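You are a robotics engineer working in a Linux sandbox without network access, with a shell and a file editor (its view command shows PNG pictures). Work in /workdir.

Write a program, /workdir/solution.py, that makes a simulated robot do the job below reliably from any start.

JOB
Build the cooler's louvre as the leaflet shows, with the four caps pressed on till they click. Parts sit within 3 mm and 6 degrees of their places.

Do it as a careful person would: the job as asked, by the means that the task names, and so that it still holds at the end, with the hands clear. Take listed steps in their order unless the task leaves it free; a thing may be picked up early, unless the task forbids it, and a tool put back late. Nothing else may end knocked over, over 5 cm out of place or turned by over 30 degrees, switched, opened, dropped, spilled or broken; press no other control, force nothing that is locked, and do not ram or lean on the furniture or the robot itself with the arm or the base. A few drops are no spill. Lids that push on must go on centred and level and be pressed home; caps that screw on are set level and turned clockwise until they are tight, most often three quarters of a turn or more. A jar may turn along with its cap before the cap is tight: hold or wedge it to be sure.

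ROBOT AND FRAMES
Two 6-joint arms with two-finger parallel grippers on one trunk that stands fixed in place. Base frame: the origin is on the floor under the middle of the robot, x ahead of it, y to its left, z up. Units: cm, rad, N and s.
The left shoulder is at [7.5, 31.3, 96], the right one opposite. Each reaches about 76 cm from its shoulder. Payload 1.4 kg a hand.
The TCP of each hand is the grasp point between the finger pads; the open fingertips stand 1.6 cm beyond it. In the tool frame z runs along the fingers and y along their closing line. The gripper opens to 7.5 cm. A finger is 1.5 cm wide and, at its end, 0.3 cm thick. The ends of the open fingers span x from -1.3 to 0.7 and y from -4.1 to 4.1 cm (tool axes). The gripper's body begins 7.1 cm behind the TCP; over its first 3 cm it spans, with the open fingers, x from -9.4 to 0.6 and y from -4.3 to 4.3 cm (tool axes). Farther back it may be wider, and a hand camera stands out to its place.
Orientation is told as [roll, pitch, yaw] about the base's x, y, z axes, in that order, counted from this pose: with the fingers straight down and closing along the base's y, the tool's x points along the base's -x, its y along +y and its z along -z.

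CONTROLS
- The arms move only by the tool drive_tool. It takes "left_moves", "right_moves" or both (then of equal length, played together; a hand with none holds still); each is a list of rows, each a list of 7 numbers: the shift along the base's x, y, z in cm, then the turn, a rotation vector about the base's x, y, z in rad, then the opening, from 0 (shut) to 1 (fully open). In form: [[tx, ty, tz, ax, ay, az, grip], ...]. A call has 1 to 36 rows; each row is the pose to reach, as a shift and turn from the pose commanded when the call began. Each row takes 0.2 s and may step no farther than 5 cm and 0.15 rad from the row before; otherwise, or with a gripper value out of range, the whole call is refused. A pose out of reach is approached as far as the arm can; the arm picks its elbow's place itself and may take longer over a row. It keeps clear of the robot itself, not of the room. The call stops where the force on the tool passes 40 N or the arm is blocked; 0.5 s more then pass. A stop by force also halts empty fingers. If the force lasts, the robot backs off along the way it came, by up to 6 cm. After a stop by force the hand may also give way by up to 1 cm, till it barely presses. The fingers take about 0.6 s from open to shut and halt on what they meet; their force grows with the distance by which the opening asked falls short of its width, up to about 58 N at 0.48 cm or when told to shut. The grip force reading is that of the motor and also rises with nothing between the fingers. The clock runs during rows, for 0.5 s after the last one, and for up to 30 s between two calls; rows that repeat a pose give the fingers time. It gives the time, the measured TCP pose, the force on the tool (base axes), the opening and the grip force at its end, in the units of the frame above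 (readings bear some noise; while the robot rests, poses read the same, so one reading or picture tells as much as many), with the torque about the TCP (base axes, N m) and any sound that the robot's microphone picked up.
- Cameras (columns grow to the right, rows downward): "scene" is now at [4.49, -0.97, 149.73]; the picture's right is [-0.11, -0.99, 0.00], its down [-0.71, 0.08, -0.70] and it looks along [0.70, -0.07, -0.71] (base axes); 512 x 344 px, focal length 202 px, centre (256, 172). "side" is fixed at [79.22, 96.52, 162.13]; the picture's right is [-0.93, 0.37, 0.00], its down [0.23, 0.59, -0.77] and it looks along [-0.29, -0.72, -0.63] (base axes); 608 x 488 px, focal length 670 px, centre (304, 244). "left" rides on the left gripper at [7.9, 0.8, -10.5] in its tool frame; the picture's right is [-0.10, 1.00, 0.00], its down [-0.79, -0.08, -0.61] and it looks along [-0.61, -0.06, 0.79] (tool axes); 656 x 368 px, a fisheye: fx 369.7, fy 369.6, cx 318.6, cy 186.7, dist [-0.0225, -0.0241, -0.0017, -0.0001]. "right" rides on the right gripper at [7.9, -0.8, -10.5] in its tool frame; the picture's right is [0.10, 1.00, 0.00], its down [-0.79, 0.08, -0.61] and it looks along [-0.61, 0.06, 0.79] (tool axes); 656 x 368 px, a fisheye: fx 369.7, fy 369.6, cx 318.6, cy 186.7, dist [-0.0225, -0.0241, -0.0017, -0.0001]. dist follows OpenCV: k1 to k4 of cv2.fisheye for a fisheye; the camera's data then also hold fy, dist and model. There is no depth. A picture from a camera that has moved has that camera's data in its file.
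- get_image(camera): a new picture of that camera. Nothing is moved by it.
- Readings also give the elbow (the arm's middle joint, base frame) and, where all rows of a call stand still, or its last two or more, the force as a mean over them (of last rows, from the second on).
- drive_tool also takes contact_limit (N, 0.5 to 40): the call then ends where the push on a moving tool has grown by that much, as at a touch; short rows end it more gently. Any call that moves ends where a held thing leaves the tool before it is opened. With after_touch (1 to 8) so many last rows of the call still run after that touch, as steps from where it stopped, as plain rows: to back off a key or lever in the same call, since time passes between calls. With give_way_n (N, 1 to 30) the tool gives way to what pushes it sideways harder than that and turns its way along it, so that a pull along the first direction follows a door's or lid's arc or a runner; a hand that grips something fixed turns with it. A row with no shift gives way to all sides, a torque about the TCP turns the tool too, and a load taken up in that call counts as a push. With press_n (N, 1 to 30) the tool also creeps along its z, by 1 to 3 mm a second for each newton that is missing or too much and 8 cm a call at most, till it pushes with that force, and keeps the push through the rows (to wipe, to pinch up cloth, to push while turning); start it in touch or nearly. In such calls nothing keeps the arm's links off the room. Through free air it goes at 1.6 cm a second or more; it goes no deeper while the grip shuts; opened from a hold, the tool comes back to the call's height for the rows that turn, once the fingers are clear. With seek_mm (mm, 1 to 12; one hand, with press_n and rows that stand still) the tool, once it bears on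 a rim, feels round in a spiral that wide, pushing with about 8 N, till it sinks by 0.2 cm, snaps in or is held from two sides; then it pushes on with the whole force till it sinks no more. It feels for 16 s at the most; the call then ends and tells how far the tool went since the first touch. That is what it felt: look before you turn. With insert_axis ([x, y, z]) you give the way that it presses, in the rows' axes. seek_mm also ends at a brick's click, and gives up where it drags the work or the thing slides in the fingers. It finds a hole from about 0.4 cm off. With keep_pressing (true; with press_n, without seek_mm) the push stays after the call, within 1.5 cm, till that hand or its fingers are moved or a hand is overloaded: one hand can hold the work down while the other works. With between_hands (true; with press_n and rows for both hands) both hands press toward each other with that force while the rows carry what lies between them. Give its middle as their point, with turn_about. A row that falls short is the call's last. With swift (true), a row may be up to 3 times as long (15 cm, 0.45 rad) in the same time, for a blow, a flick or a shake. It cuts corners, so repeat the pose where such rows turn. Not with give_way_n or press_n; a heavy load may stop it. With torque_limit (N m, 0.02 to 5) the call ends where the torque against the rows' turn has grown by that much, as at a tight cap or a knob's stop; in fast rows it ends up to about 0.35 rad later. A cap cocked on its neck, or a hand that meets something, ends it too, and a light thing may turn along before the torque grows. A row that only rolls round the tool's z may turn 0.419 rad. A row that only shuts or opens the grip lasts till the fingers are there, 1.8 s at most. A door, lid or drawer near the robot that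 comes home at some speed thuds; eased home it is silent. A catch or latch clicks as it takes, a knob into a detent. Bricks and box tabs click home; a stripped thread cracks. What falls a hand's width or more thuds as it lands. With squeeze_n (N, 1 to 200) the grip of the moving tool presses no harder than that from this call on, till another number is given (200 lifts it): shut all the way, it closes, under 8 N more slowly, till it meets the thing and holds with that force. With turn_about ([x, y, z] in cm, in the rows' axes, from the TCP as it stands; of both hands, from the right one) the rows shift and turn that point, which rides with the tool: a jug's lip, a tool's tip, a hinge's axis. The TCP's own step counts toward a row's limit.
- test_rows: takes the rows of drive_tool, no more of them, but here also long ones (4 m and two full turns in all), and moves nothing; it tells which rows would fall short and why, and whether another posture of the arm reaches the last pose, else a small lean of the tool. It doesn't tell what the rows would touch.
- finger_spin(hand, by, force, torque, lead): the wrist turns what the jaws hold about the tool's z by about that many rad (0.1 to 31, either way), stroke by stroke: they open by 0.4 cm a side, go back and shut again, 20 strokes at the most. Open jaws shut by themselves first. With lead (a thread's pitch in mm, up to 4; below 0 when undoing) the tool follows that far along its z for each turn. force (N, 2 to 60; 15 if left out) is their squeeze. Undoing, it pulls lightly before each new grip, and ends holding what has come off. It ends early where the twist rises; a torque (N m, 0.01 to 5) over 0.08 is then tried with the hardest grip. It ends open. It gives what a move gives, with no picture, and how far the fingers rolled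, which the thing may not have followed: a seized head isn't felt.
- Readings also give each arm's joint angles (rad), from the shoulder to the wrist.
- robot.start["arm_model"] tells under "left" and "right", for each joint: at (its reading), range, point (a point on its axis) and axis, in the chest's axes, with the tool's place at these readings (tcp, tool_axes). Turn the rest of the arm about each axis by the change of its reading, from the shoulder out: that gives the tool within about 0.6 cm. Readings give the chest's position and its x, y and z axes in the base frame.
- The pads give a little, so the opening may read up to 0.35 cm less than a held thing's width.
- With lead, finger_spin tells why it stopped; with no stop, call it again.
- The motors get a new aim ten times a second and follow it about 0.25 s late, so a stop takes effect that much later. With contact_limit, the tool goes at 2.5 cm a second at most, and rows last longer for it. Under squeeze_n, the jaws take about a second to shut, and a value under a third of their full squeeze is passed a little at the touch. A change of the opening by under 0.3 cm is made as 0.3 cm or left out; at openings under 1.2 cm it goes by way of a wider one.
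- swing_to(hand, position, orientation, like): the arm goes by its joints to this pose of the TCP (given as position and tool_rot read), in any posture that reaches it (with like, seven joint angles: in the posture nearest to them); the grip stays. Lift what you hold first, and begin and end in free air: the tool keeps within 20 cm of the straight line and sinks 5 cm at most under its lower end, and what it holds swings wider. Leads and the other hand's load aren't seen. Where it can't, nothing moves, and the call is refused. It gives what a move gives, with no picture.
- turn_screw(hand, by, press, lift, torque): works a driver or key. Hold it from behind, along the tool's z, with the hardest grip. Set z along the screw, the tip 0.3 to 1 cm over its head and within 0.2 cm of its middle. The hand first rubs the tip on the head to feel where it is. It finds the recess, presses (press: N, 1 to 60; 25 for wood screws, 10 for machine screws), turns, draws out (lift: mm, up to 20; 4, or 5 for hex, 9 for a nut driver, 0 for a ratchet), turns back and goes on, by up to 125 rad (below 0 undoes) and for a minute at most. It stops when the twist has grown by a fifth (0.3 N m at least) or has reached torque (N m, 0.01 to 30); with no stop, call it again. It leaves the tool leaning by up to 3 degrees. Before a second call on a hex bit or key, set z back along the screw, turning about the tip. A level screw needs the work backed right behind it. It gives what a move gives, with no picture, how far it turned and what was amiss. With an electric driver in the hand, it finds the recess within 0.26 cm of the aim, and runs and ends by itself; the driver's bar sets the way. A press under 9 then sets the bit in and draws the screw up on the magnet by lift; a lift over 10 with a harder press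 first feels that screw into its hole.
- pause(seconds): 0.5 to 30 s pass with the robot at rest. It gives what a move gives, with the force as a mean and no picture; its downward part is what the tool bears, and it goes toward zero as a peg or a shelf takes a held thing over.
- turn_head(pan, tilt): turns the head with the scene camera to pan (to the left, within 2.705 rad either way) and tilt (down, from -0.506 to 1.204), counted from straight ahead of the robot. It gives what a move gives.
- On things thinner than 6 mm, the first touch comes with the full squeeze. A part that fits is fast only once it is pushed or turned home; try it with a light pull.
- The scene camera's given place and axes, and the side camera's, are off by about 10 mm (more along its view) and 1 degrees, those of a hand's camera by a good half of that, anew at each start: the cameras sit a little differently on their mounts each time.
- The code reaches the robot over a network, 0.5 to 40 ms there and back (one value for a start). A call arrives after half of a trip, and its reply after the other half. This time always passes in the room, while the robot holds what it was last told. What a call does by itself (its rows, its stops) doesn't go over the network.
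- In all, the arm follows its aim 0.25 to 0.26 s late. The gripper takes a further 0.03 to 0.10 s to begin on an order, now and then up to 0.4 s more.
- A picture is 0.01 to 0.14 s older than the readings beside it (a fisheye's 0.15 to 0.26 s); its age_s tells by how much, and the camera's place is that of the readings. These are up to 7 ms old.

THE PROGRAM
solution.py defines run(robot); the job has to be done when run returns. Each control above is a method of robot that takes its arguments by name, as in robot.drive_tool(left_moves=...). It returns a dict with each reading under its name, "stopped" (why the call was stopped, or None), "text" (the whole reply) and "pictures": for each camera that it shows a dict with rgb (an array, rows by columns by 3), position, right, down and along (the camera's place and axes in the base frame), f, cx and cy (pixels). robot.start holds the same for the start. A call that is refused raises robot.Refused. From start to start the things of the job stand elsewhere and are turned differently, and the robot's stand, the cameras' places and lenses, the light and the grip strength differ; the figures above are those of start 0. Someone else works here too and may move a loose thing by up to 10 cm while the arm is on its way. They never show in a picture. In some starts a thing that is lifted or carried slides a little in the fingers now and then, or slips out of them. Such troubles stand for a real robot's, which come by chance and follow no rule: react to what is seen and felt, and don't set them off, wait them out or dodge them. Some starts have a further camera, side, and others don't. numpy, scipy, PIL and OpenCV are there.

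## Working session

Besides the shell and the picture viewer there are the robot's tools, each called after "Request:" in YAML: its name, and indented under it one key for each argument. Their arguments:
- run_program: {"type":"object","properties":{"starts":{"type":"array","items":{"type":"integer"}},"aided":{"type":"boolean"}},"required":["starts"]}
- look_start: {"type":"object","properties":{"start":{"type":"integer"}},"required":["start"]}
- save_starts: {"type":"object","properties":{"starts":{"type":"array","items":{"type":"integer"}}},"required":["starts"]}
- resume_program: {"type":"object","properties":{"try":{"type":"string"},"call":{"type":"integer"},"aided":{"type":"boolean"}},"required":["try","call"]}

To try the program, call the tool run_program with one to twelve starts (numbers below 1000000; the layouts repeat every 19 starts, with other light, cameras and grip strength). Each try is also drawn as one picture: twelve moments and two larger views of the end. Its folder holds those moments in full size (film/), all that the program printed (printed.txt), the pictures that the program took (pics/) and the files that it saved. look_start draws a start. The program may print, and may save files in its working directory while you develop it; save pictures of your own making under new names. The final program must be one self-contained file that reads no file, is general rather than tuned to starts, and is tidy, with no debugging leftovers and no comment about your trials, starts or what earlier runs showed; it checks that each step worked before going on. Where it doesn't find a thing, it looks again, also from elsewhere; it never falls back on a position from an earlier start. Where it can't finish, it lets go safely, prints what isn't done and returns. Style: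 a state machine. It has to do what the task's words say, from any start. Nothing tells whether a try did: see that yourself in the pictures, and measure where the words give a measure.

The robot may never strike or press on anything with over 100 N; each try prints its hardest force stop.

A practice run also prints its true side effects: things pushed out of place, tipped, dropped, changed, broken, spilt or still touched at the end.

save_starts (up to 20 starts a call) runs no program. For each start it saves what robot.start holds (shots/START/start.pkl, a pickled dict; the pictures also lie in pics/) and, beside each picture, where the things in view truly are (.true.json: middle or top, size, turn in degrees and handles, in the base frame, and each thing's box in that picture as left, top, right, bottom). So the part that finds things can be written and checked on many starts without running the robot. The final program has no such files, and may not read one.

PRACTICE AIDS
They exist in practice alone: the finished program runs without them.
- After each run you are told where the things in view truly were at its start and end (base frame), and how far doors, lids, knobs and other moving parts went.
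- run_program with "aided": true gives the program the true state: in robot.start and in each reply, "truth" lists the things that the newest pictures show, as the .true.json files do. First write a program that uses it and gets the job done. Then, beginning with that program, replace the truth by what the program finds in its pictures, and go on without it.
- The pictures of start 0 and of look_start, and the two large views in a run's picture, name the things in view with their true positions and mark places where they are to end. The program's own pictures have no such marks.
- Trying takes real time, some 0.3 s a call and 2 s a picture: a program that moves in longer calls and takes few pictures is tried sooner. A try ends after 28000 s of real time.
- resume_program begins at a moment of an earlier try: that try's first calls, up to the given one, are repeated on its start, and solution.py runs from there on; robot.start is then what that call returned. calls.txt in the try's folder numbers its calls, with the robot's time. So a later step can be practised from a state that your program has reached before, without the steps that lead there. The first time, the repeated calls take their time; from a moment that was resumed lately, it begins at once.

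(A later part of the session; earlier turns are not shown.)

```bash
cd /workdir && cat src/i_find.py
```

```text
# ---------------------------------------------------------------- finding things on the table

CELL = 0.4
MAP_X, MAP_Y = np.arange(22, 88, CELL), np.arange(-80, 76, CELL)
FRAME_BLOCK = Shape([box((-13.7, -8.5, 0), (13.7, 8.5, 4.2))], pitch=9)
ROUGH = np.array([0.8, 0.8, 0.25, 0.01, 0.01, 0.04])
ROLLS = {VANE: (0, 60, -60, 90, -90), STRIP: (0, 90), LINK_BAR: (0, 90, -90)}       # how long things lie after a fall


def top_view(views, colour, height, frame=None, shares=None):
    """The pictures' likeness to a colour, or a share of it for each, laid on a level plane,
    and which cells they show (past the frame, if given)."""
    cells = grid(MAP_X, MAP_Y, [height]).reshape(len(MAP_X), len(MAP_Y), 3)
    total, weight = np.zeros((2,) + cells.shape[:2], np.float32)
    for view in views:
        seen = apply(inv(view.camera), cells)
        pixels = view.picture.project(seen)
        shown = (view.free(pixels) & (seen[..., 2] > 1)) * (30 / np.linalg.norm(seen, axis=-1)) ** 3
        if frame:
            eye, points = (apply(inv(frame.T), p) for p in (view.camera[:3, 3], cells.reshape(-1, 3)))
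            shown *= ~FRAME_BLOCK.hides(eye, points, 0.0).reshape(shown.shape)
        total += shown * view.picture.sample(view.picture.likeness(colour) * (shares[view] if shares else 1), pixels)
        weight += shown
    return total / np.maximum(weight, 1e-6), np.float32(weight > 0.03)


def on_map(image, points):
    cells = np.round((points[..., :2] - [MAP_X[0], MAP_Y[0]]) / CELL).astype(int)
    i, j = np.moveaxis(np.clip(cells, 0, np.array(image.shape) - 1), -1, 0)
    return image[i, j]


def mean_under(image, kernel):
    return cv2.filter2D(image, -1, np.float32(kernel / np.abs(kernel).sum()), borderType=cv2.BORDER_CONSTANT)


def peaks(score, size, step, count, least):
    """The best places and turns by score(u, v), a map for a window whose cells lie at (u, v)."""
    steps, yaws = span(size, CELL), np.arange(0, np.pi, step)
    scores = [score(*(grid(steps, steps) @ turn(EZ * yaw)[:2, :2]).T.reshape(2, len(steps), -1)) for yaw in yaws]
    best, which = np.max(scores, 0), np.argmax(scores, 0)
    tops = np.argwhere((best == ndimage.maximum_filter(best, 7)) & (best > least))
    return [(np.array([MAP_X[i], MAP_Y[j]]), yaws[which[i, j]]) for i, j in tops[np.argsort(-best[tuple(tops.T)])[:count]]]


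def patches(views, colour, height, half, count, wall=99.0, rim=(1.0, 2.4), step=3 * DEG, within=1):
    """The likeliest places and turns of a rectangle (half sizes) that stands out from a rim around it."""
    likeness, shown = top_view(views, colour, height)

    def score(u, v):
        out = np.maximum(np.abs(u) - half[0], np.abs(v) - half[1])
        apart = np.maximum(out, -out - wall)
        inner, outer = (mean_under(likeness * shown, mask) * (1 + slack) / (mean_under(shown, mask) + slack)
                        for mask, slack in ((1.0 * (apart <= 0), 0.5), (1.0 * (apart > rim[0]) * (apart < rim[1]), 0.05)))
        return (inner - outer) * within

    return peaks(score, np.hypot(*half) + rim[1], step, count, 0.15)


class Bench:
    """Maps of the table top: how far each cell lies within its edge, and how high the leaflet stands there."""

    def __init__(self, world, views):
        def largest(mask):
            labels = ndimage.label(mask)[0]
            return labels == np.argmax(np.bincount(labels.ravel(), minlength=2)[1:]) + 1

        def rounded(mask, operation, size):
            disc = cv2.getStructuringElement(cv2.MORPH_ELLIPSE, (int(size / CELL) | 1,) * 2)
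            return cv2.morphologyEx(np.uint8(mask), operation, disc) > 0

        self.away = world.frame.T[:3, 1] * np.sign(world.frame.T[0, 1])
        wood = np.prod(top_view(views, "wood", world.table), 0)
        white = np.prod(top_view(views, "white", world.table, world.frame), 0)
        cells = grid(MAP_X, MAP_Y, [world.table]).reshape(len(MAP_X), len(MAP_Y), 3)
        along, across, _ = np.moveaxis(apply(inv(world.frame.T), cells), -1, 0)
        behind = (across * np.sign(world.frame.T[0, 1]) > 10) & (np.abs(along) < 45)
        card = largest(rounded(rounded(white > 0.5, cv2.MORPH_CLOSE, 3) & behind, cv2.MORPH_OPEN, 5))
        card = rounded(card, cv2.MORPH_CLOSE, 15)
        self.leaflet = (ndimage.distance_transform_edt(~card) - ndimage.distance_transform_edt(card)) * CELL
        jig = (np.abs(along) < 16) & (np.abs(across - 2 * np.sign(world.frame.T[0, 1])) < 13)
        top = rounded(rounded(wood > 0.4, cv2.MORPH_OPEN, 1.5) | jig | card, cv2.MORPH_CLOSE, 7)
        self.inside = ndimage.distance_transform_edt(largest(ndimage.binary_fill_holes(top))) * CELL

    def off_leaflet(self, points, table):
        """About the distance of points from the leaflet, which leans away from its foot."""
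        return on_map(self.leaflet, points - 0.3 * (points[..., 2:] - table) * self.away)


def best_views(world, views, kind, T, count):
    """The views that show most of a thing there, and largest."""
    def worth(view):
        seen = apply(inv(view.camera) @ T, kind.skin)
        free = view.free(view.picture.project(seen)) & (seen[:, 2] > 1)
        for thing in world.things:
            if thing.kind.shape and thing.kind is not kind and free.any():
                free[free] = ~Sight(view.picture, thing.kind.shape, inv(view.camera) @ thing.T).hides(seen[free])
        return free.mean() ** 2 / np.linalg.norm(seen.mean(0))

    worths = np.array([worth(view) for view in views])
    return [views[n] for n in np.argsort(-worths)[:count] if worths[n] > 0.3 * worths.max()]


def match(view, kind, members, guess, sigma, tries):
    """Fits a rigid group of things of one kind to a picture; gives the fit and the group's pose."""
    hidden = view.gripper()

    def scene(x):
        T = inv(view.camera) @ guess @ nudge(x)
        return [Sight(view.picture, kind.shape, T @ member) for member in members] + hidden

    fit = Fit(scene, 2 * sigma, home_in(scene, np.zeros(6), sigma, tries), reaches=(8, 6, 5, 4, 3, 2, 2, 1.5))
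    return fit, guess @ nudge(fit.x)


def find_frame(world, views):
    """Looks for the frame in one hand's pictures, and sets that arm's model by it."""
    height = world.table if world.frame else TABLE_GUESS
    sigma = np.array([1.2, 1.2, 1.0, 0.04, 0.04, 0.04])
    for place, yaw in patches(views, "grey", height + 2.5, (13.4, 8.6), 6, wall=2.6, rim=(1.2, 3.0)):
        guess = level([*place, height + BOARD], yaw)
        for view in best_views(world, views, FRAME, guess, 2):
            fit, T = match(view, FRAME, [np.eye(4)], guess, sigma, 20000)
            if fit.count[0] < 300 or fit.quality < 0.58:
                continue
            if world.frame is None:
                world.frame = Thing(FRAME, level(T[:3, 3], wrap(yaw_of(T) + np.pi / 2, np.pi) - np.pi / 2))
                world.things.append(world.frame)
            if T[:3, 0] @ world.frame.T[:3, 0] < 0:
                T = T @ HALF_TURN
            view.hand.model.learn(view.hand.side, view.joints, world.frame.T @ inv(T) @ view.tool, np.zeros((6, 6)))
            return True
    return False


def anchor(world, views):
    """Sets each picture's place by the frame where it shows, else by the arm's model."""
    for view in views:
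        view.tool = view.hand.pose_at(view.joints)
        seen = Observation(world, [view], {})
        seen.adopt()
        view.tool = seen.tool(view)


def find_stand(world, views, slots, old=None):
    """The pose of the stand, near the old one if given, by the vanes at those places along it; None if it is not seen."""
    members = [pose(x * EX) for x in slots]
    middle, half = np.mean(slots), np.ptp(slots) / 2 + 1.4
    white = np.prod(top_view(views, "cream", world.table + 3.2), 0)
    cells, heading = grid(MAP_X, MAP_Y, [world.table]), yaw_of(old.T) if old else 0.0
    within = (world.bench.leaflet.ravel() > 3) & (FRAME.distance(apply(inv(world.frame.T), cells)) > 3)
    if old:
        within &= np.linalg.norm(cells - apply(old.T, middle * EX), axis=1) < 13

    def stripes(u, v):
        window = (np.abs(u) < half) * (np.abs(v) < 6.6)
        waves = (mean_under(white, window * f(2 * np.pi * u / 2.8)) for f in (np.cos, np.sin))
        return np.hypot(*waves) * within.reshape(white.shape)

    def fitted(view, guess, scale):
        fit, T = match(view, VANE, members, guess, scale * np.array([1.0, 0.8, 0.25, 0.01, 0.01, 0.05]), int(3000 * scale))
        return fit.match.sum() / len(slots) * (fit.count.sum() > 80 * len(slots)), T

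    best, found = 0.55, None
    for place, yaw in peaks(stripes, np.hypot(half, 6.6), 3 * DEG, 5, 0.02):
        guess = world.resting(VANE, place, heading + wrap(yaw - heading, np.pi)) @ pose(-middle * EX)
        for view in best_views(world, views, STAND, guess, 2):
            quality, T = fitted(view, guess, 1.0)
            while quality > 0.35:
                beside = max((fitted(view, T @ pose(s * 2.8 * EX), 0.15) for s in SIDES), key=lambda pair: pair[0])
                if beside[0] <= quality:
                    break
                quality, T = beside
            note("  stand", T[:2, 3], quality)  #D
            if quality > best:
                best, found = quality + 0.05, world.resting(STAND, T[:3, 3], yaw_of(T))
    return found


def guesses(world, views, kind):
    """Poses at which a missing thing of a kind may lie."""
    within = (world.bench.inside > 0.8) & (world.bench.leaflet > -0.5)
    if kind is VANE:
        racks = [stand.T @ pose(VANE.foot * EZ) for stand in world.all(STAND)] + [world.frame.T @ pose(HANG * EZ)]
        return [rack @ pose(x * EX) for rack in racks for x in SLOTS]
    if kind is CAP:
        places = [p for view in views for p in patches([view], "black", world.table + 0.8, (0.7, 0.7), 12, step=4, within=within)]
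    else:
        places = patches(views, kind.colour, world.table + kind.foot + 1.0, (kind.hull[-1, 0], 0.9), 6, within=within)
    return [world.resting(kind, place, yaw) for place, yaw in places]


def strays(world, views, kind):
    """Cells of the room over the table, and how much of a kind's colour shows in each: near where such a thing
    was lost, in no broad sheet, and most where no known thing accounts for it."""
    shares = {view: (1 + view.beside([Sight(view.picture, kind.shape, inv(view.camera) @ t.T) for t in world.all(kind)], 0.3))
              * (1 - view.picture.likeness("grey")) / 2 for view in views}
    heights = world.table + np.arange(-0.2, 8.5, CELL)
    cells = grid(MAP_X, MAP_Y, heights)
    layers = [np.prod(top_view(views, kind.colour, height, shares=shares), 0) for height in heights]
    values = np.stack([ndimage.white_tophat(layer, int(6 / CELL)) for layer in layers], -1).ravel()
    values *= cdist(cells[:, :2], [thing.T[:2, 3] for thing in world.lost if thing.kind is kind]).min(1) < 14 + kind.hull.max()
    values *= (cells[:, 2] > world.table) * (on_map(world.bench.inside, cells) > 1)
    values *= world.bench.off_leaflet(cells, world.table) > 1.5
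    for thing in world.things:
        values[values > 0.1] *= thing.kind.distance(apply(inv(thing.T), cells[values > 0.1])) > 0
    return cells, values


def fallen_guesses(world, views, kind):
    """Poses of a thing that may lie anyhow: chance ones, bettered step by step till they lie in its colour."""
    cells, values = strays(world, views, kind)
    volume = values.reshape(len(MAP_X), len(MAP_Y), -1)
    lying = pose(rot=turn(np.cross(kind.axis, EX) * np.pi / 2)) @ pose(-kind.shape.core.mean(0))
    random, found = np.random.default_rng(0), []

    def placed(x):
        return poses(x[:, :3], about(2, x[:, 3]) @ about(1, x[:, 4]) @ about(0, roll * DEG)) @ lying

    def score(x):
        places = (apply(placed(x), kind.shape.core) - cells[0]) / CELL
        return ndimage.map_coordinates(volume, places.T, order=1).mean(0) - 0.1 * np.abs(x[:, 4])

    for roll in ROLLS[kind] * bool((values > 0.25).any()):
        x = np.c_[random.choice(cells[values > 0.25], 20000), random.uniform(1, 1 + np.pi, 20000), np.zeros(20000)]
        scores = score(x)
        for scale in np.geomspace(1, 0.1, 60):
            trial = x + scale * np.array([1, 1, 1, 0.15, 0.15]) * random.standard_normal(x.shape)
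            x, scores = np.where((score(trial) > scores)[:, None], trial, x), np.maximum(score(trial), scores)
            best = np.argsort(-scores)[:max(len(x) * 4 // 5, 500)]
            x, scores = x[best], scores[best]
        firsts = ~np.tril(cdist(x[:, :2], x[:, :2]) < 3, -1).any(1) & (scores > 0.15)
        note("  fallen", kind.name, roll, x[firsts][:3], scores[firsts][:3])  #D
        found += list(placed(x[firsts][:3]))
    return found


def fit_fallen(world, views, kind, guess):
    """How plainly the pictures show a thing that lies about as guessed, and that thing."""
    thing = Thing(kind, guess)
    seen = Observation(world, views, {thing: TUMBLED + np.r_[0.3 * kind.axis, 0.1 * kind.axis]}, anchored=False, wide=0.4)
    T = seen.pose(thing)
    height = apply(T, kind.shape.corners)[:, 2].min() - world.table
    thing.T, thing.fallen = shifted(T, max(-height, 0) * EZ), abs(T[2, 2]) < 0.997 or height > kind.foot + 0.4
    note("  fit", kind.name, T[:3, 3], T[2, :3], seen.seen(thing), seen.colour(thing))  #D
    canted = 0 if kind is VANE else np.abs(T[2, 1:3]).min()
    return (seen.seen(thing)[0] - 0.8 * canted ** 2) * (seen.shows(thing) and plausible(world, thing, room=0.1)), thing


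def find_loose(world, views, kind, count):
    """Up to count things of a kind that are not yet known, the plainest first."""
    found, tried = {}, []
    for guess in guesses(world, views, kind):
        thing = Thing(kind, guess)
        if any(np.linalg.norm(guess - T) < 0.8 for T in tried) or not plausible(world, thing):
            continue
        tried.append(guess)
        chosen = best_views(world, views, kind, guess, 3 if kind is CAP else 2)
        if len(chosen) < (2 if kind is CAP else 1):
            continue
        seen = Observation(world, chosen, {thing: ASKEW if kind is VANE else ROUGH}, anchored=False, wide=0.4)
        thing.T = slid(guess, seen.pose(thing))
        quality, points = seen.seen(thing)
        thing.misses = sum(t.kind is kind and gap(t.T, thing.T) < 1.5 for t in world.lost)
        thing.fallen = kind is CAP and any(t.kind is CAP for t in world.lost)
        plainness = quality + 0.3 * seen.colour(thing) - 0.15 * thing.misses
        note("  try", kind.name, guess[:3, 3], guess[2, 2], seen.pose(thing)[:3, 3], quality, points, plainness) if world.lost else 0  #D
        astray = kind is VANE and abs((inv(guess) @ thing.T)[0, 3]) > 0.8
        if seen.shows(thing) and points > 80 and plainness > 0.6 and not astray:
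            found[thing] = plainness
            tried.append(thing.T)
            thing.note = f"q{quality:.2f}/{points} c{seen.colour(thing):.2f}"  #D
    kept = []
    for thing in sorted(found, key=found.get, reverse=True):
        kept += [thing] * plausible(world, thing, kept)
    return kept[:count]


def rings(sizes, count):
    """Points on circles round the z axis, each given by its height and radius."""
    return np.vstack([Shape.circle(z * EZ, EZ, radius, np.arange(count) * 2 * np.pi / count)[0] for z, radius in sizes])


CAP_RIMS = rings([(0, 0.8), (1.43, 0.8), (1.6, 0.63)], 36)
CAP_ENDS = {s: rings(grid([0.8 + s * 0.8], [0.15, 0.3, 0.4]), 16) for s in SIDES}
# How a cap may lie in the place of an upright one: upright, on its head, or on its side.
CAP_STANCES = [pose(0.8 * EZ, about(2, yaw * DEG) @ about(1, tilt * DEG)) @ pose(-0.8 * EZ)
               for yaw, tilt in [(0, 0), (0, 180), *grid(range(0, 360, 6), [90])]]


def cap_likeness(view, T):
    """How well a close picture shows a cap near that pose: by its outline, which is bevelled at the top,
    and by its ends, of which the top is plain and the foot has a bore."""
    picture, T = view.picture, inv(view.camera) @ T
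    corners = picture.project(apply(T, CAP_RIMS))
    corners = corners[ConvexHull(corners).vertices]
    way = np.cumsum(np.linalg.norm(corners - np.roll(corners, 1, 0), axis=1))
    line = np.array([np.interp(np.arange(80) / 80, way / way[-1], column, period=1) for column in corners.T]).T
    outward, shift = unit((np.roll(line, -1, 0) - np.roll(line, 1, 0))[:, ::-1] * [1, -1]), np.zeros(2)
    for steps in (span(9, 1.0), span(1, 0.25)):
        shifts = shift + grid(steps, steps)
        light = np.array([picture.sample(picture.light, line + shifts[:, None] + k * outward).mean(-1) for k in (-1, 1, 3)])
        contrast = ((light[1] - light[0]) / (light.max(0) + 50)).mean(1)
        shift = shifts[np.argmax(contrast)]
    facing = -T[:3, 2] @ unit(T[:3, 3])
    end = picture.sample(picture.tone, picture.project(apply(T, CAP_ENDS[1 if facing > 0 else -1])) + shift)
    return contrast.max() + 0.08 * facing * (abs(facing) > 0.45) * (0.5 - ramp(end.mean(-1).std(), 0.04, 0.09))


def plausible(world, thing, others=(), room=0.45):
    """Whether a thing would be within the arms' range and in nothing else; a fallen one may lean on other sorts."""
    middle = thing.kind.hull.mean(0)
    if min(np.linalg.norm(thing.T[:2, 3] - base[:2]) for base in BASES.values()) > 80:
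        return False
    spine = apply(thing.T, middle * np.array([[1, 1, 1], [1, 1, 1.8]]))
    return all(other.kind.distance(apply(inv(other.T), spine)).min() > room
               for other in (*world.things, *others) if other.kind is thing.kind or not (thing.fallen or other.kind is REST))
```

```bash
cd /workdir && cat src/j_plan.py
```

```text
# ---------------------------------------------------------------- keeping clear

def finger_points():
    depths = np.r_[np.arange(1.6, -2.6, -0.5), np.arange(-3.0, -6.1, -0.6)]
    backs, thicks = (np.interp(-depths, -FINGER[:, 0], FINGER[:, k]) for k in (1, 2))
    points = []
    for z, back, thick in zip(depths, backs, thicks):
        across = np.linspace(back, FRONT, int((FRONT - back) / (0.7 if z > -3 else 1.4)) + 2)
        points += [grid(across, [0, thick], [z]), grid([FRONT], np.arange(0.6, thick, 0.6), [z])]
    return np.vstack(points)


FINGER_POINTS = finger_points()
CARRIAGE_POINTS = np.vstack([grid([FRONT], span(4.2, 0.7), [-5.9, -6.6, -7.3, -8.0]), grid([-0.3], span(4.2, 0.7), [-5.9])])
BODY_BALLS = np.vstack([grid(np.linspace(-8.6, -0.2, 5), np.linspace(-3.5, 3.5, 5), [-7.9, -9.4], [1.0]),
                        grid([-9.3, 0.5], [-4.2, 4.2], [-7.2], [0.2]), grid([-4.4], [0], [-12, -15, -18], [4.0]),
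                        [(2.0, 0, -12.5, 1.5), (4.8, 0.4, -12.5, 1.5), (8.4, 0.8, -12.6, 1.85), (7.9, 0.8, -10.6, 1.0)]])
PARKING = (-25, 27, 99, 0)
FAR = 4.0                               # distances beyond this are all alike
EASY, HARD = 2.5, 4.0                   # costs of a grip


def hand_balls(hand, width, loaded=False):
    """Balls (middle and radius, in the tool's axes) that make up a hand, and its load."""
    points = [(FINGER_POINTS + EY * width / 2) * [1, s, 1] for s in SIDES] + [CARRIAGE_POINTS]
    if loaded and hand.load:
        points.append(apply(hand.load.grip, hand.load.kind.skin))
    body = BODY_BALLS * [1, 1 if hand.side == "left" else -1, 1, 1]
    return np.vstack([body, np.pad(np.vstack(points), ((0, 0), (0, 1)))])


def clearance(world, tools, balls, skip=(), sunk=0.0):
    """For each pose of the tool, the least distance from its balls to the table (as if sunk) and what stands on it."""
    points, radii = apply(tools, balls[:, :3]), balls[:, 3]
    apart = np.minimum(points[..., 2] - world.table + sunk, world.bench.off_leaflet(points, world.table))
    for thing in world.things:
        if not thing.hand and thing not in skip:
            local, hull = apply(inv(thing.T), points), thing.kind.hull
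            near = np.maximum(hull[0] - local, local - hull[-1]).max(-1) - radii < FAR
            if near.any():
                apart[near] = np.minimum(apart[near], thing.kind.distance(local[near]))
    return np.minimum((apart - radii).min(-1), FAR)


def arm_balls(hand, joints, width):
    """Middles and radii of balls along a whole arm, for each row of joints."""
    balls = hand_balls(hand, width, True)
    balls = np.vstack([balls[:len(BODY_BALLS)], balls[len(BODY_BALLS)::5]])
    bones = hand.model.bones(hand.side, joints)
    along = np.concatenate([np.linspace(bones[:, k], bones[:, k + 1], n, axis=1) for k, n in enumerate((5, 7, 3))], 1)
    return np.concatenate([along, apply(hand.pose_at(joints), balls[:, :3])], 1), np.r_[np.full(15, 4.5), balls[:, 3]]


def arms_apart(hand, joints, width, other, other_joints):
    """For each row of joints, the distance to the other arm in any of its postures."""
    points, radii = arm_balls(hand, joints, width)
    others, other_radii = arm_balls(other, np.atleast_2d(other_joints), other.width)
    gaps = cdist(points.reshape(-1, 3), others.reshape(-1, 3)) - np.tile(other_radii, len(others))
    return (gaps.min(1).reshape(len(joints), -1) - radii).min(1)


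def lookout(hand, heading, radius, height, tilt):
    """A pose by its heading (positive toward the other arm), radius, height and outward tilt."""
    rot = about(2, heading * DEG * (1 if hand.side == "right" else -1))
    T = pose(BASES[hand.side] * [1, 1, 0] + rot @ [radius, 0, height], rot @ about(1, -tilt * DEG) @ DOWN)
    return hand.pose_at(inverse(hand.side, T)[0])


def route(world, hand, T, width):
    """Joint stations by which a hand gets to T with the most room, and by how much that room falls short."""
    def raised(T, rise, back):
        inward = unit((BASES[hand.side] - T[:3, 3]) * [1, 1, 0])
        joints = hand.joints_for(shifted(T, rise * EZ + back * inward))[0]
        return np.clip(joints, LOWEST + [0, 0, 0.3, 0.1, 0.1, 0.1], HIGHEST - 0.1)

    other, balls = world.other(hand), hand_balls(hand, width, True)
    start, goal = hand.T, hand.joints_for(T)[0]
    detours = [[]] + [[raised(end, rise, back) for end in ends]
                      for rise, back in ((4, 0), (8, 1), (13, 3), (8, 10), (16, 12)) for ends in ([T], [start], [start, T])]
    aside = hand.joints_for(lookout(hand, *PARKING))[0]
    detours += [[aside], [raised(start, 8, 10), aside, raised(T, 8, 10)]]
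    best = -np.inf, []
    for via in detours:
        stations = np.array([hand.joints, *via, goal])
        joints = np.vstack([np.linspace(a, b, int(np.abs(b - a) @ [22, 22, 14, 9, 9, 6]) + 2)
                            for a, b in zip(stations, stations[1:])])
        tools = hand.pose_at(joints)
        room = np.min([clearance(world, tools, balls), arms_apart(hand, joints, width, other, other.joints) - 3.5,
                       off_trunk(forward(hand.side, joints))], axis=0)
        wanted = [room[k] - 0.3 + 0.25 * np.linalg.norm(tools[:, :3, 3] - tools[k, :3, 3], axis=1) for k in (0, -1)]
        spare = (room - np.minimum(np.minimum(*wanted), 2.5)).min()
        if spare > best[0] + 0.05:
            best = spare, via
        if spare >= 0:
            break
    return best[1], -best[0]


# ---------------------------------------------------------------- grips

class Grip:
    """A way to hold a thing: T is the tool's pose in its axes, with the fingers' lowest point at `tip`.

    width: the width held; opening: the opening on the way there;
    release: how high over its seat it is let go, or None if it can't be seated with this grip;
    way: the tool's shift, in its own axes, for each cm that it rises from the grip, at a slant from the vertical;
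    dip: how much lower it aims as the fingers shut; lying: the thing's pose in the axes in which all this is told."""

    def __init__(self, tip, yaw, lean, tilt, width, opening, cost, release=0.0, slant=0.0, dip=0.0, lying=np.eye(4)):
        rot = about(1, -tilt * DEG) @ DOWN
        place = [-(rot @ [tilt / 85, 0, 1.6])[0], 0, -(FINGER_END @ rot[2]).min()]
        self.T = inv(lying) @ pose(tip, about(2, yaw * DEG) @ about(0, lean * DEG)) @ pose(place, rot)
        self.width, self.opening, self.cost = width, opening, cost
        self.flat = width < 0.5                 # a blade that lies flat on both pads
        self.release, self.lean, self.dip = release, lean, dip
        self.way = (lying @ self.T)[:3, :3].T @ about(2, yaw * DEG) @ [0, -np.tan(slant * DEG), 1]


def turns(count):
    return np.array([level((0, 0, 0), 2 * np.pi * k / count) for k in range(count)])


def leaning_grip(x, lean, tilt, width, lying=np.eye(4)):
    """For a thing at the end of the arm's reach: one fingertip on the table beside it, the other high on its wall."""
    sin, cos = np.sin(abs(lean) * DEG), np.cos(lean * DEG)
    opening = (width + 0.35) * cos + 1.4 * sin + 0.35
    tip = (x, -np.sign(lean) * (width / 2 + 0.35 - opening / 2 * cos), 0.22 + opening / 2 * sin)
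    return Grip(tip, 0, lean, tilt, width, opening, 3 + (lean / 10) ** 2 + abs(x) / 4, None, dip=0.55, lying=lying)


class Handling:
    """How a kind of thing is held and set in.

    alike: the turns that leave it the same; above: how high over a grip the fingertips are free of it;
    entry: how high over its seat it is lined up; drop: how far it comes straight down to there;
    marks: its points that have to meet the seat, within the tolerance; slack: how far along it a grip may be off."""

    def __init__(self, grips, alike, above, entry, drop, marks, tolerance, slack=0.0):
        self.grips, self.alike, self.above, self.entry, self.drop = grips, alike, above, entry, drop
        self.marks, self.tolerance, self.slack = np.array(marks, float), tolerance, slack


HANDLING = {
    VANE: Handling([Grip((0, -back, 1.5), 90, 0, tilt, 0.3, 2.0, abs(tilt - 25) / 25 + abs(back - 2.6) / 2)
                    for back in (2.6, 3.6, -2.6) for tilt in range(-10, 51, 5)],
                   turns(2), 2.6, 2.7, 1.5, [(0, s * 6.6, 0) for s in SIDES], 0.06, slack=0.5),
    LINK_BAR: Handling([Grip((0, 0.2, 2.8), 90, 0, tilt, 1.9, 3.6, abs(tilt - 25) / 25) for tilt in range(-10, 51, 5)],
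                       turns(2), 2.4, 1.1, 2.6, [(s * 9.8, 0, 0) for s in SIDES], 0.04),
    STRIP: Handling([Grip((x, 0, 0.25), 0, 0, tilt, 1.4, 3.0, abs(tilt) / 40 + abs(x) / 4, 0.5)
                     for x in span(5.6, 1.4) for tilt in range(-30, 31, 10)] +
                    [Grip((x, s * 0.41, -0.09), 0, s * 35, tilt, 1.72, 2.7, 0.8 + abs(tilt) / 30 + abs(x) / 4, 1.2, s * 27, 0.15)
                     for x in span(5.6, 1.4) for s in SIDES for tilt in range(-30, 31, 10)],
                    np.vstack([turns(2), turns(2) @ pose(EZ, about(0, np.pi))]),
                    2.0, 2.5, 1.0, [(s * POST, 0, 0) for s in SIDES], 0.04, slack=0.2),
    CAP: Handling([Grip((0, 0, 0.45 + tilt / 250), 0, 0, tilt, 1.6, 3.2, abs(tilt - 20) / 25, 0.6)
                   for tilt in (*range(0, 50, 5), 48, 51, 54)] +
                  [leaning_grip(0.12, s * lean, tilt, 1.6) for s in SIDES for lean in (10, 20) for tilt in range(42, 61, 2)],
                  turns(72), 1.8, 1.5, 1.0, [(0, 0, 0)], 0.035)}


def bar_grips(places, height, width, lying, release):
    """Grips across a bar on the table, at these places along it."""
    return [leaning_grip(x, lean, tilt, width, lying) if lean else
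            Grip((x, 0, height), 0, 0, tilt, width, width + 1.6, 1 + abs(tilt) / 40 + abs(x) / 4, release, lying=lying)
            for x in places for tilt in (-20, 0, 20, 35, 50) for lean in span(24 * (tilt < 30), 12)]


def slanting_grip(tilt):
    """Across a cap and aslant to its axis, with the fingertips clear of the table whether it stands or lies."""
    grip = Grip((0, 0, 0), 0, 0, tilt, 1.6, 3.2, 1.5 + abs(tilt % 90 - 45) / 25, None, dip=0.1)
    toward = np.sign(grip.T[:3, 2]) * [1, 0, 1]
    grip.T = shifted(grip.T, 0.8 * EZ + toward * (0.55 - (apply(grip.T, FINGER_END) * toward).max(0)))
    grip.way = -toward @ grip.T[:3, :3]
    return grip


ON_SIDE, ON_FACE = pose(rot=about(0, np.pi / 2)), pose(rot=about(1, np.pi / 2))
# For fallen things: further grips, and the angles from which they drop back into their right stance.
SPARE_GRIPS = {
    VANE: [Grip((1.7, y, z), s * 90, 0, tilt, 3.4, opening, 6 + z - opening + abs(tilt - 15) / 25,
                dip=max(z + 0.4, 0), lying=ON_FACE)
           for y in (2.6, -2.6) for z, opening in ((-0.7, 4.5), (0.0, 4.5), (0.1, 3.9))
           for s in SIDES for tilt in (0, 15, 30, 45)],
    LINK_BAR: [Grip((0, y, -0.35), yaw, 0, tilt, 1.9, 3.6, 1 + abs(tilt) / 40, lying=ON_SIDE)
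               for y, yaw, tilts in ((-3.35, -90, range(-40, 41, 5)), (-3.8, 90, range(20, 51, 10))) for tilt in tilts] +
              bar_grips([-8.4, -5.6, 5.6, 8.4], 0.3, 2.0, pose((0, 1.0, 0.6)) @ ON_SIDE, None),
    STRIP: bar_grips(span(11.6, 2.9), 0.25, 1.4, np.eye(4), 0.5) +
           bar_grips(span(11.6, 2.9), 0.7, 1.0, pose((0, 0.5, 0.7)) @ ON_SIDE, None),
    CAP: [slanting_grip(tilt + more) for tilt in (45, 135, 225, 315) for more in span(15, 7.5)]}
TIPPING = {VANE: (60, 95, 120), LINK_BAR: (14,), STRIP: (30,), CAP: (20,)}


class Place:
    """Where a thing can be set down: one of the frame's seats, or a spot to leave it for a while.
    Let go there, it comes to rest at the place `settled`."""

    def __init__(self, kind, T, seat=False, settled=None):
        self.kind, self.T, self.seat, self.settled = kind, T, seat, settled or self

    def tipped(self, angle):
        """The place with the thing rolled about its pins or an edge of its foot; on the table, it drops on the nearest side."""
        def rolled(angle):
            return self.T @ pose(pivot, turn(axis * angle * DEG)) @ pose(-pivot)

        pivot, axis = (PIN * EZ, EY) if self.kind is VANE else (-np.sign(angle) * self.kind.hull[-1, 1] * EY, EX)
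        if self.seat:
            return Place(self.kind, rolled(angle), True, self)
        rise = self.T[2, 3] + 0.2 - apply(rolled(angle), self.kind.hull)[:, 2].min()
        settled = self if abs(angle) < 45 else Place(self.kind, rolled(np.sign(angle) * 90))
        return Place(self.kind, shifted(rolled(angle), rise * EZ), False, settled)


def lying_at(place, things):
    return [thing for thing in things if gap(thing.T, place.T) < 2.2]


def stance(world, hand, kind, T, grip, skip, putting=None):
    """For a grip of a thing at T, to be taken or put there: the cost (inf if it can't be had) and the thing's best turn."""
    alike, seating = HANDLING[kind].alike, putting is not None and putting.seat
    if seating and grip.release is None:
        return np.inf, alike[0]
    tools = shifted(T @ alike @ grip.T, (grip.release if seating else 0) * EZ)
    joints, room = hand.joints_for(tools)
    room = np.minimum(room, hand.joints_for(shifted(tools, 5 * EZ))[1] + 0.3)
    reaching = 2 * ramp(room, 3.0, 0.4) ** 2 + 4 * ramp(room, 0.7, 0.15) + 0.3 * (joints[:, 4:] ** 2).sum(1)
    from_above = (tools[:, 2, :3] @ unit(grip.way) > 0.64) | (putting is not None)
    body_up = tools[:, 2, 0] < 0.55
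    able, costs = np.nonzero((room > 0.15) & from_above & body_up)[0], np.full(len(alike), np.inf)
    able = able[::len(able) // 20 + 1]
    if len(able):
        balls = hand_balls(hand, grip.opening if putting is None else grip.width + 0.9)
        free = np.minimum(*(clearance(world, tools[able] @ pose(rise * grip.way), balls, skip) for rise in (0, 1.5)))
        costs[able] = np.where(free > 0.1, reaching[able] + 2 * ramp(free, 1.0, 0.1) ** 2, np.inf)
    return costs.min(), alike[costs.argmin()]


class Move:
    """A hand takes a thing, turned by `taken` to suit the arm, with a grip, and carries it to a place."""

    def __init__(self, cost, hand, thing, grip, taken, place, sweeps=False):
        self.cost, self.hand, self.thing, self.grip, self.taken, self.place = cost, hand, thing, grip, taken, place
        self.sweeps, self.origin = sweeps, None


class Planner:
    """Finds the cheapest way to bring one of some things to a place, at once or by way of a spot."""

    def __init__(self, world, shunned, fallen=None):
        self.world, self.shunned, self.fallen, self.known = world, shunned, fallen, {}
        self.grips = {kind: handling.grips + SPARE_GRIPS.get(kind, []) * bool(fallen) for kind, handling in HANDLING.items()}

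    def stance(self, hand, grip, what, putting=False):
        """The cost of a grip and its best turn; `what` is a thing or a place."""
        key = hand, grip, what, putting
            skip = [self.fallen] + (lying_at(what, self.world.all(what.kind)) if putting else [what])
            self.known[key] = stance(self.world, hand, what.kind, what.T, grip, skip, what if putting else None)

    def cost(self, hand, grip):
        return grip.cost + 1.5 * self.shunned.count((hand, grip))

    def direct(self, thing, place):
        move, least = None, np.inf
        for grip in sorted(self.grips[thing.kind], key=lambda grip: grip.cost):
            for hand in self.world.hands:
                cost = self.cost(hand, grip) + (place.settled is not place)
                if cost < least:
                    cost += self.stance(hand, grip, thing)[0]
                if cost < least:
                    cost += self.stance(hand, grip, place, True)[0]
                if cost < least:
                    move, least = Move(cost, hand, thing, grip, self.stance(hand, grip, thing)[1], place), cost
        return move

    def by_way_of(self, things, spots, places):
        """The first of two moves."""
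        moves = []
        for spot in spots:
            first = cheapest(self.direct(thing, spot) for thing in things)
            second = first and cheapest(self.direct(spot.settled, place) for place in places)
            if second:
                first.cost += second.cost + (0.3 if spot.seat else 2)
                moves.append(first)
        return cheapest(moves)

    def sweeping(self, cap):
        """A move that takes a loose strip, to sweep a cap with, and puts it back."""
        grips, ways, moves = HANDLING[STRIP].grips, lanes(self.world, cap), []
        for strip in self.world.all(STRIP):
            for hand in self.world.hands * (not strip.seated):
                costs = np.array([self.cost(hand, grip) + self.stance(hand, grip, strip)[0] for grip in grips])
                stroke = best_stroke(self.world, hand, strip, cap, ways, np.array([grip.T for grip in grips]), costs)
                if stroke:
                    grip = grips[stroke.hold]
                    taken = self.stance(hand, grip, strip)[1]
                    moves.append(Move(stroke.cost, hand, strip, grip, taken, Place(STRIP, strip.T), True))
                    moves[-1].stroke = stroke  #D
        return cheapest(moves)


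def cheapest(moves):
    return min((move for move in moves if move and np.isfinite(move.cost)), key=lambda move: move.cost, default=None)


def elbow_room(world, kind, T, skip=()):
    """How far a thing at T would stand from the table's edge and from all else."""
    points = apply(T, kind.skin)
    if kind is CAP:
        points = T[:3, 3] + 0.8 * (turns(16)[:, :3, 0] + EZ / 2)
    return min(on_map(world.bench.inside, points).min(), on_map(world.bench.leaflet, points).min(),
               *(t.kind.distance(apply(inv(t.T), points)).min() for t in world.things if not t.hand and t not in skip))


def vacant(world, place, thing):
    """Whether no part but this one is in the way at a place."""
    points = apply(place.T, place.kind.skin)
    return all(other.kind.distance(apply(inv(other.T), points)).min() > 0.5
               for other in world.things if other.kind in HANDLING and other is not thing)


def rest_spots(world):
    return [Place(STRIP, rest.T @ pose([0, s * 2.7, STRIP.foot])) for rest in world.all(REST) for s in SIDES]


def table_spots(world, kind, most=14, skip=()):
    """Free places on the table between the arms, the roomiest first and well apart."""
    rooms = {}
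    for x, y, yaw in grid(np.arange(32, 62, 1.5), span(36, 2), [0] if kind is CAP else np.arange(4) * np.pi / 4):
        T = world.resting(kind, (x, y), yaw)
        room = elbow_room(world, kind, T, skip)
        if room > 2.0:
            rooms[Place(kind, T)] = min(room, 5.0) - abs(y) / 15 - abs(x - 44) / 15
    spots = []
    for spot in sorted(rooms, key=rooms.get, reverse=True):
        if len(spots) < most and all(np.linalg.norm(step_of(inv(spot.T) @ s.T) * [1, 1, 1, 6, 6, 6]) > 3.5 for s in spots):
            spots.append(spot)
    return spots


# ---------------------------------------------------------------- where to watch from

WATCH_TURNS = np.array([about(2, yaw * DEG) @ about(1, -tilt * DEG) @ about(2, roll * DEG) @ DOWN
                        for yaw, tilt, roll in grid(span(120, 15), np.arange(-20, 71, 10), span(90, 30))])
WATCH_BEARING = unit(np.array([-0.42, 0.0, 1.0]))       # in the tool's axes, between the picture's edge and the fingers


def sharpness(lines, axis, ends):
    """What cameras tell of a thing's place, by their lines of sight: much across its axis, less (ends) along it."""
    across = unit(np.cross(lines, axis))
    along = np.cross(unit(lines), across)
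    outer = across[..., None] * across[..., None, :] + ends * along[..., None] * along[..., None, :]
    return outer / (lines ** 2).sum(-1)[..., None, None]


def hidden(world, hand, tool, thing):
    """Whether other things hide much of a thing from a hand's camera, with the tool at that pose."""
    eye, points = apply(tool, hand.mount[:3, 3]), apply(thing.T, thing.kind.shape.core)
    return np.any([other.kind.shape.hides(apply(inv(other.T), eye), apply(inv(other.T), points), 0.1)
                   for other in world.things if other.kind.shape and other is not thing], 0).mean() > 0.3


def watching_pose(world, hand, points, work=None):
    """A pose from which a hand's camera sees the points well. If the other hand is to carry its load
    through the poses `work`: across that hand's line of sight, and clear of it."""
    middle, other = points.mean(0), world.other(hand)
    worker = work is not None and other
    busy = worker.joints_for(work)[0] if worker else other.joints
    tools = np.vstack([poses(middle - WATCH_TURNS @ (hand.mount[:3, 3] + distance * WATCH_BEARING), WATCH_TURNS)
                       for distance in (21, 25, 30, 36, 45, 55)] + [hand.T[None]])
    joints, room = hand.joints_for(tools)
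    eyes = apply(tools, hand.mount[None, :3, 3])[:, 0]
    worth = ramp(unit(eyes - middle)[:, 2], 0.15, 0.4) * np.exp(-0.1 * (joints[:, 4:] ** 2).sum(1))
    worth *= (room > 1.0) & (np.abs(joints[:, 0]) < 1.35)
    hiding = [(FRAME.shape, world.frame.T)]
    if worker:
        axis = (work[0] @ worker.load.grip)[:3, :3] @ worker.load.kind.axis
        told = sharpness(middle - eyes, axis, 0.4) + sharpness(middle - apply(work[0], worker.mount[:3, 3]), axis, 0.04)
        worth /= np.sqrt(np.diagonal(np.linalg.inv(told + 1e-7 * np.eye(3)), axis1=1, axis2=2) @ [1, 1, 0.3])
        hiding += [(shape, work[0] @ pose(EY * s * worker.width / 2)) for s, shape in zip(SIDES, FINGER_SHAPES)]
        hiding += [(CARRIAGE_SHAPE, work[0]), (BODY_SHAPE, work[0])]
    else:
        worth /= np.linalg.norm(middle - eyes, axis=1)
        hiding += [(t.kind.shape, t.T) for t in world.things
                   if t.kind in (STRIP, LINK_BAR) and t.kind.distance(apply(inv(t.T), middle[None]))[0] > 0.3]
    worth[-1] *= 1.15
    best, found, balls = 0.0, None, hand_balls(hand, FULL)
    for n in np.argsort(-worth)[:900]:
        if worth[n] <= best:
            break
        seen = apply(inv(tools[n] @ hand.mount), points)
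        free = hand.first_view.free(hand.first_view.picture.project(seen)) & (seen[:, 2] > 1)
        free &= (world.bench.off_leaflet(np.linspace(eyes[n], points, 20, endpoint=False), world.table) > 0).all(0)
        for shape, place in hiding:
            free &= ~shape.hides(apply(inv(place), eyes[n]), apply(inv(place), points), 0.0)
        if worth[n] * free.mean() ** 1.5 > best and clearance(world, tools[n:n + 1], balls)[0] > 3 \
                and arms_apart(hand, joints[n:n + 1], FULL, other, busy)[0] > 8 and route(world, hand, tools[n], FULL)[1] < 0.3:
            best, found = worth[n] * free.mean() ** 1.5, tools[n]
    return found
```

```bash
cd /workdir && cat dev/rec.py; ls dev; cat build.py; ls runs/047_start208/pics | head -30; cat runs/047_start208/pics/521_right.json
```

```text
# ======== development harness
import pickle as _pk, time as _time, traceback as _tb, os as _os
np.set_printoptions(precision=2, suppress=True, linewidth=200)
_LOG = []; _NOTES = []; _SNAPS = {}
def note(*a):
    _NOTES.append(f'[{len(_LOG)-1}] '+' '.join(f'{x:.2f}' if isinstance(x,(float,np.floating)) else str(x) for x in a))
def _lq(seen,v):
    q=[seen.seen(t,[v]) for t in seen.landmarks[1:]]; n=sum(c for a,c in q)
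    return f'{sum(a*c for a,c in q)/max(n,1):.2f}/{n}'
def note_look(seen):
    F=seen.world.frame; W=seen.world
    _SNAPS[len(_LOG)-1]=dict(hands=[dict(mount=h.mount,residual=h.residual,joints=h.joints,width=h.width,lag=h.lag) for h in W.hands],model=W.hands[0].model.x.copy(),
        things=[(t.kind.name,t._T,t.hand and t.hand.side,t.grip,t in W.things,t.seated) for t in seen.shown+[t for t in W.things if t not in seen.shown]],
        loose=[(seen.shown.index(t),seen.sigma.reshape(-1,6)[len(seen.views)+k]) for k,t in enumerate(seen.loose)],views=[v.hand.side for v in seen.views],x=seen.x)
    note('  look',*[f"{v.hand.side[0]}:F{seen.seen(F,[v])[0]:.2f}/{seen.seen(F,[v])[1]} L{_lq(seen,v)}"+''.join(f" t{seen.seen(t,[v])[0]:.2f}/{seen.seen(t,[v])[1]}" for t in seen.loose) for v in seen.views],*[f'c{seen.colour(t):.2f}' for t in seen.loose],'x',seen.x.reshape(-1,6)[:,:3].ravel())
    ims=[]
    for v in seen.views:
        im=cv2.resize((255*(v.picture.rgb[...,::-1]/255)**.7).astype(np.uint8),None,fx=2,fy=2,interpolation=cv2.INTER_CUBIC)
        for x in seen.fit.sights:
            if x.used and x.picture is v.picture:
                for u in x.pixels(x.outline(seen.fit.sights,900)[0]):
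                    a,b=np.round(u*2+.5).astype(int); im[b:b+1,a:a+2]=(0,255,0) if x.key[1] is F else (0,0,255)
        ims.append(im[::-1,::-1])
    cv2.imwrite(f'look{len(_LOG)-1:04d}.jpg',np.vstack(ims),[cv2.IMWRITE_JPEG_QUALITY,85])
def _strip(r): return {k: (v if k != 'pictures' else {c: {a: b for a, b in p.items() if a != 'rgb'} for c, p in v.items()}) for k, v in r.items()}
class _Rec:
    def __init__(s, robot):
        s._r, s.start, s.Refused = robot, robot.start, robot.Refused
        _LOG.append(('start', {}, _strip(robot.start)))
    def __getattr__(s, name):
        def f(**kw):
            try: r = getattr(s._r, name)(**kw)
            except s.Refused as e:
                _LOG.append((name, kw, {'refused': str(e)})); raise
            _LOG.append((name, kw, _strip(r)))
            for k in r:
                if 'sound' in k and r[k]: note('SOUND',r[k])
            return r
        return f
_run = run
def run(robot):
    t0=_time.process_time()
    try: _run(_Rec(robot))
    except Exception: print(_tb.format_exc()[-700:]); note(_tb.format_exc())
    finally:
        note('cpu',_time.process_time()-t0)
        _pk.dump((_KEPT,_JOBS),open('jobs.pkl','wb')); _pk.dump(_LOG, open('log.pkl', 'wb')); _pk.dump(_SNAPS, open('snaps.pkl', 'wb')); open('notes.txt','w').write('\n'.join(_NOTES)+'\n')
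# the job's state at each choice
import io as _io
_KEPT=[]; _JOBS={}
class _P(_pk.Pickler):
    def persistent_id(s,o):
        if isinstance(o,Kind): return ('kind',o.name)
        if isinstance(o,_Rec): return ('robot',)
        if isinstance(o,View): return ('view',o.hand.side)
        if isinstance(o,dict) and 'text' in o: return ('reply',)
        if isinstance(o,Bench):
            if not any(o.__dict__ is k for k in _KEPT): _KEPT.append(o.__dict__)
            return ('bench',len(_KEPT)-1)
        if isinstance(o,Grip): return next((('grip',k.name,h.grips.index(o)) for k,h in HANDLING.items() if o in h.grips),None)
        if isinstance(o,type) and o.__name__ in globals() and o.__module__==Job.__module__: return ('class',o.__name__)
def _keeping(name):
    old=getattr(Job,name)
    def f(self):
        b=_io.BytesIO(); _P(b).dump(self); _JOBS[len(_LOG)-1,name]=b.getvalue()
        try: return old(self)
        finally:
            if name=='report': _pk.dump((_KEPT,_JOBS),open('jobs.pkl','wb'))
    f.__name__=name; setattr(Job,name,f)
for _n in ('choose','sweep','carry','report'): _keeping(_n)
brief.py
core.py
crop.py
data.py
drop.py
drops_c.py
drops_data.py
drops_full.py
drops_kl.py
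dry.py
dry2.py
e1.py
explib.py
finger.pkl
fingerfit.py
geo.py
keep.sh
kin0.py
maps.py
mont.py
nn.sh
off.py
par.sh
rec.py
replay.py
slips.py
sounds.py
stats.py
sub.py
t1.py
t10.py
t11.py
t12.py
t13.py
t14.py
t15.py
t16.py
t17.py
t18.py
t19.py
t2.py
t20.py
t21.py
t22.py
t23.py
t24.py
t25.py
t26.py
t27.py
t28.py
t29.py
t3.py
t30.py
t31.py
t32.py
t33.py
t34.py
t35.py
t36.py
t37.py
t38.py
t39.py
t4.py
t40.py
t41.py
t42.py
t43.py
t44.py
t45.py
t46.py
t47.py
t48.py
t49.py
t5.py
t50.py
t51.py
t52.py
t53.py
t54.py
t55.py
t56.py
t57.py
t58.py
t59.py
t6.py
t60.py
t61.py
t7.py
t70.py
t71.py
t72.py
t73.py
t74.py
t75.py
t76.py
t77.py
t78.py
t79.py
t8.py
t80.py
t81.py
t82.py
t9.py
tt.py
x1.py
x2.py
x3.py
x4.py
x5.py
x6.py
x7.py
x8.py
x9.py
xlib.py
zoom.py
import sys,glob
src=''.join(open(f).read() for f in sorted(glob.glob('/workdir/src/[a-z]_*.py')))
if len(sys.argv)==1: src=''.join(l for l in src.splitlines(True) if not l.rstrip().endswith('#D'))
for f in sys.argv[1:]: src+='\n'+(open(f).read() if f.endswith('.py') else f)
open('/workdir/solution.py','w').write(src.rstrip()+'\n')
compile(src,'solution.py','exec'); print(len(src.split('\n')),'lines')
000_left.json
000_left.png
000_right.json
000_right.png
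000_scene.json
000_scene.png
000_side.json
000_side.png
002_left.json
002_left.png
005_left.json
005_left.png
007_left.json
007_left.png
010_left.json
010_left.png
014_right.json
014_right.png
016_right.json
016_right.png
019_right.json
019_right.png
021_right.json
021_right.png
026_left.json
026_left.png
028_left.json
028_left.png
029_left.json
029_left.png
{"position": [23.87, -45.96, 111.51], "right": [0.5678, 0.8229, -0.0223], "down": [0.5374, -0.35, 0.7672], "along": [0.6235, -0.4476, -0.641], "f": 369.7, "cx": 318.6, "cy": 186.7, "fy": 369.6, "dist": [-0.0225, -0.0241, -0.0017, -0.0001], "model": "fisheye", "age_s": 0.172}
```

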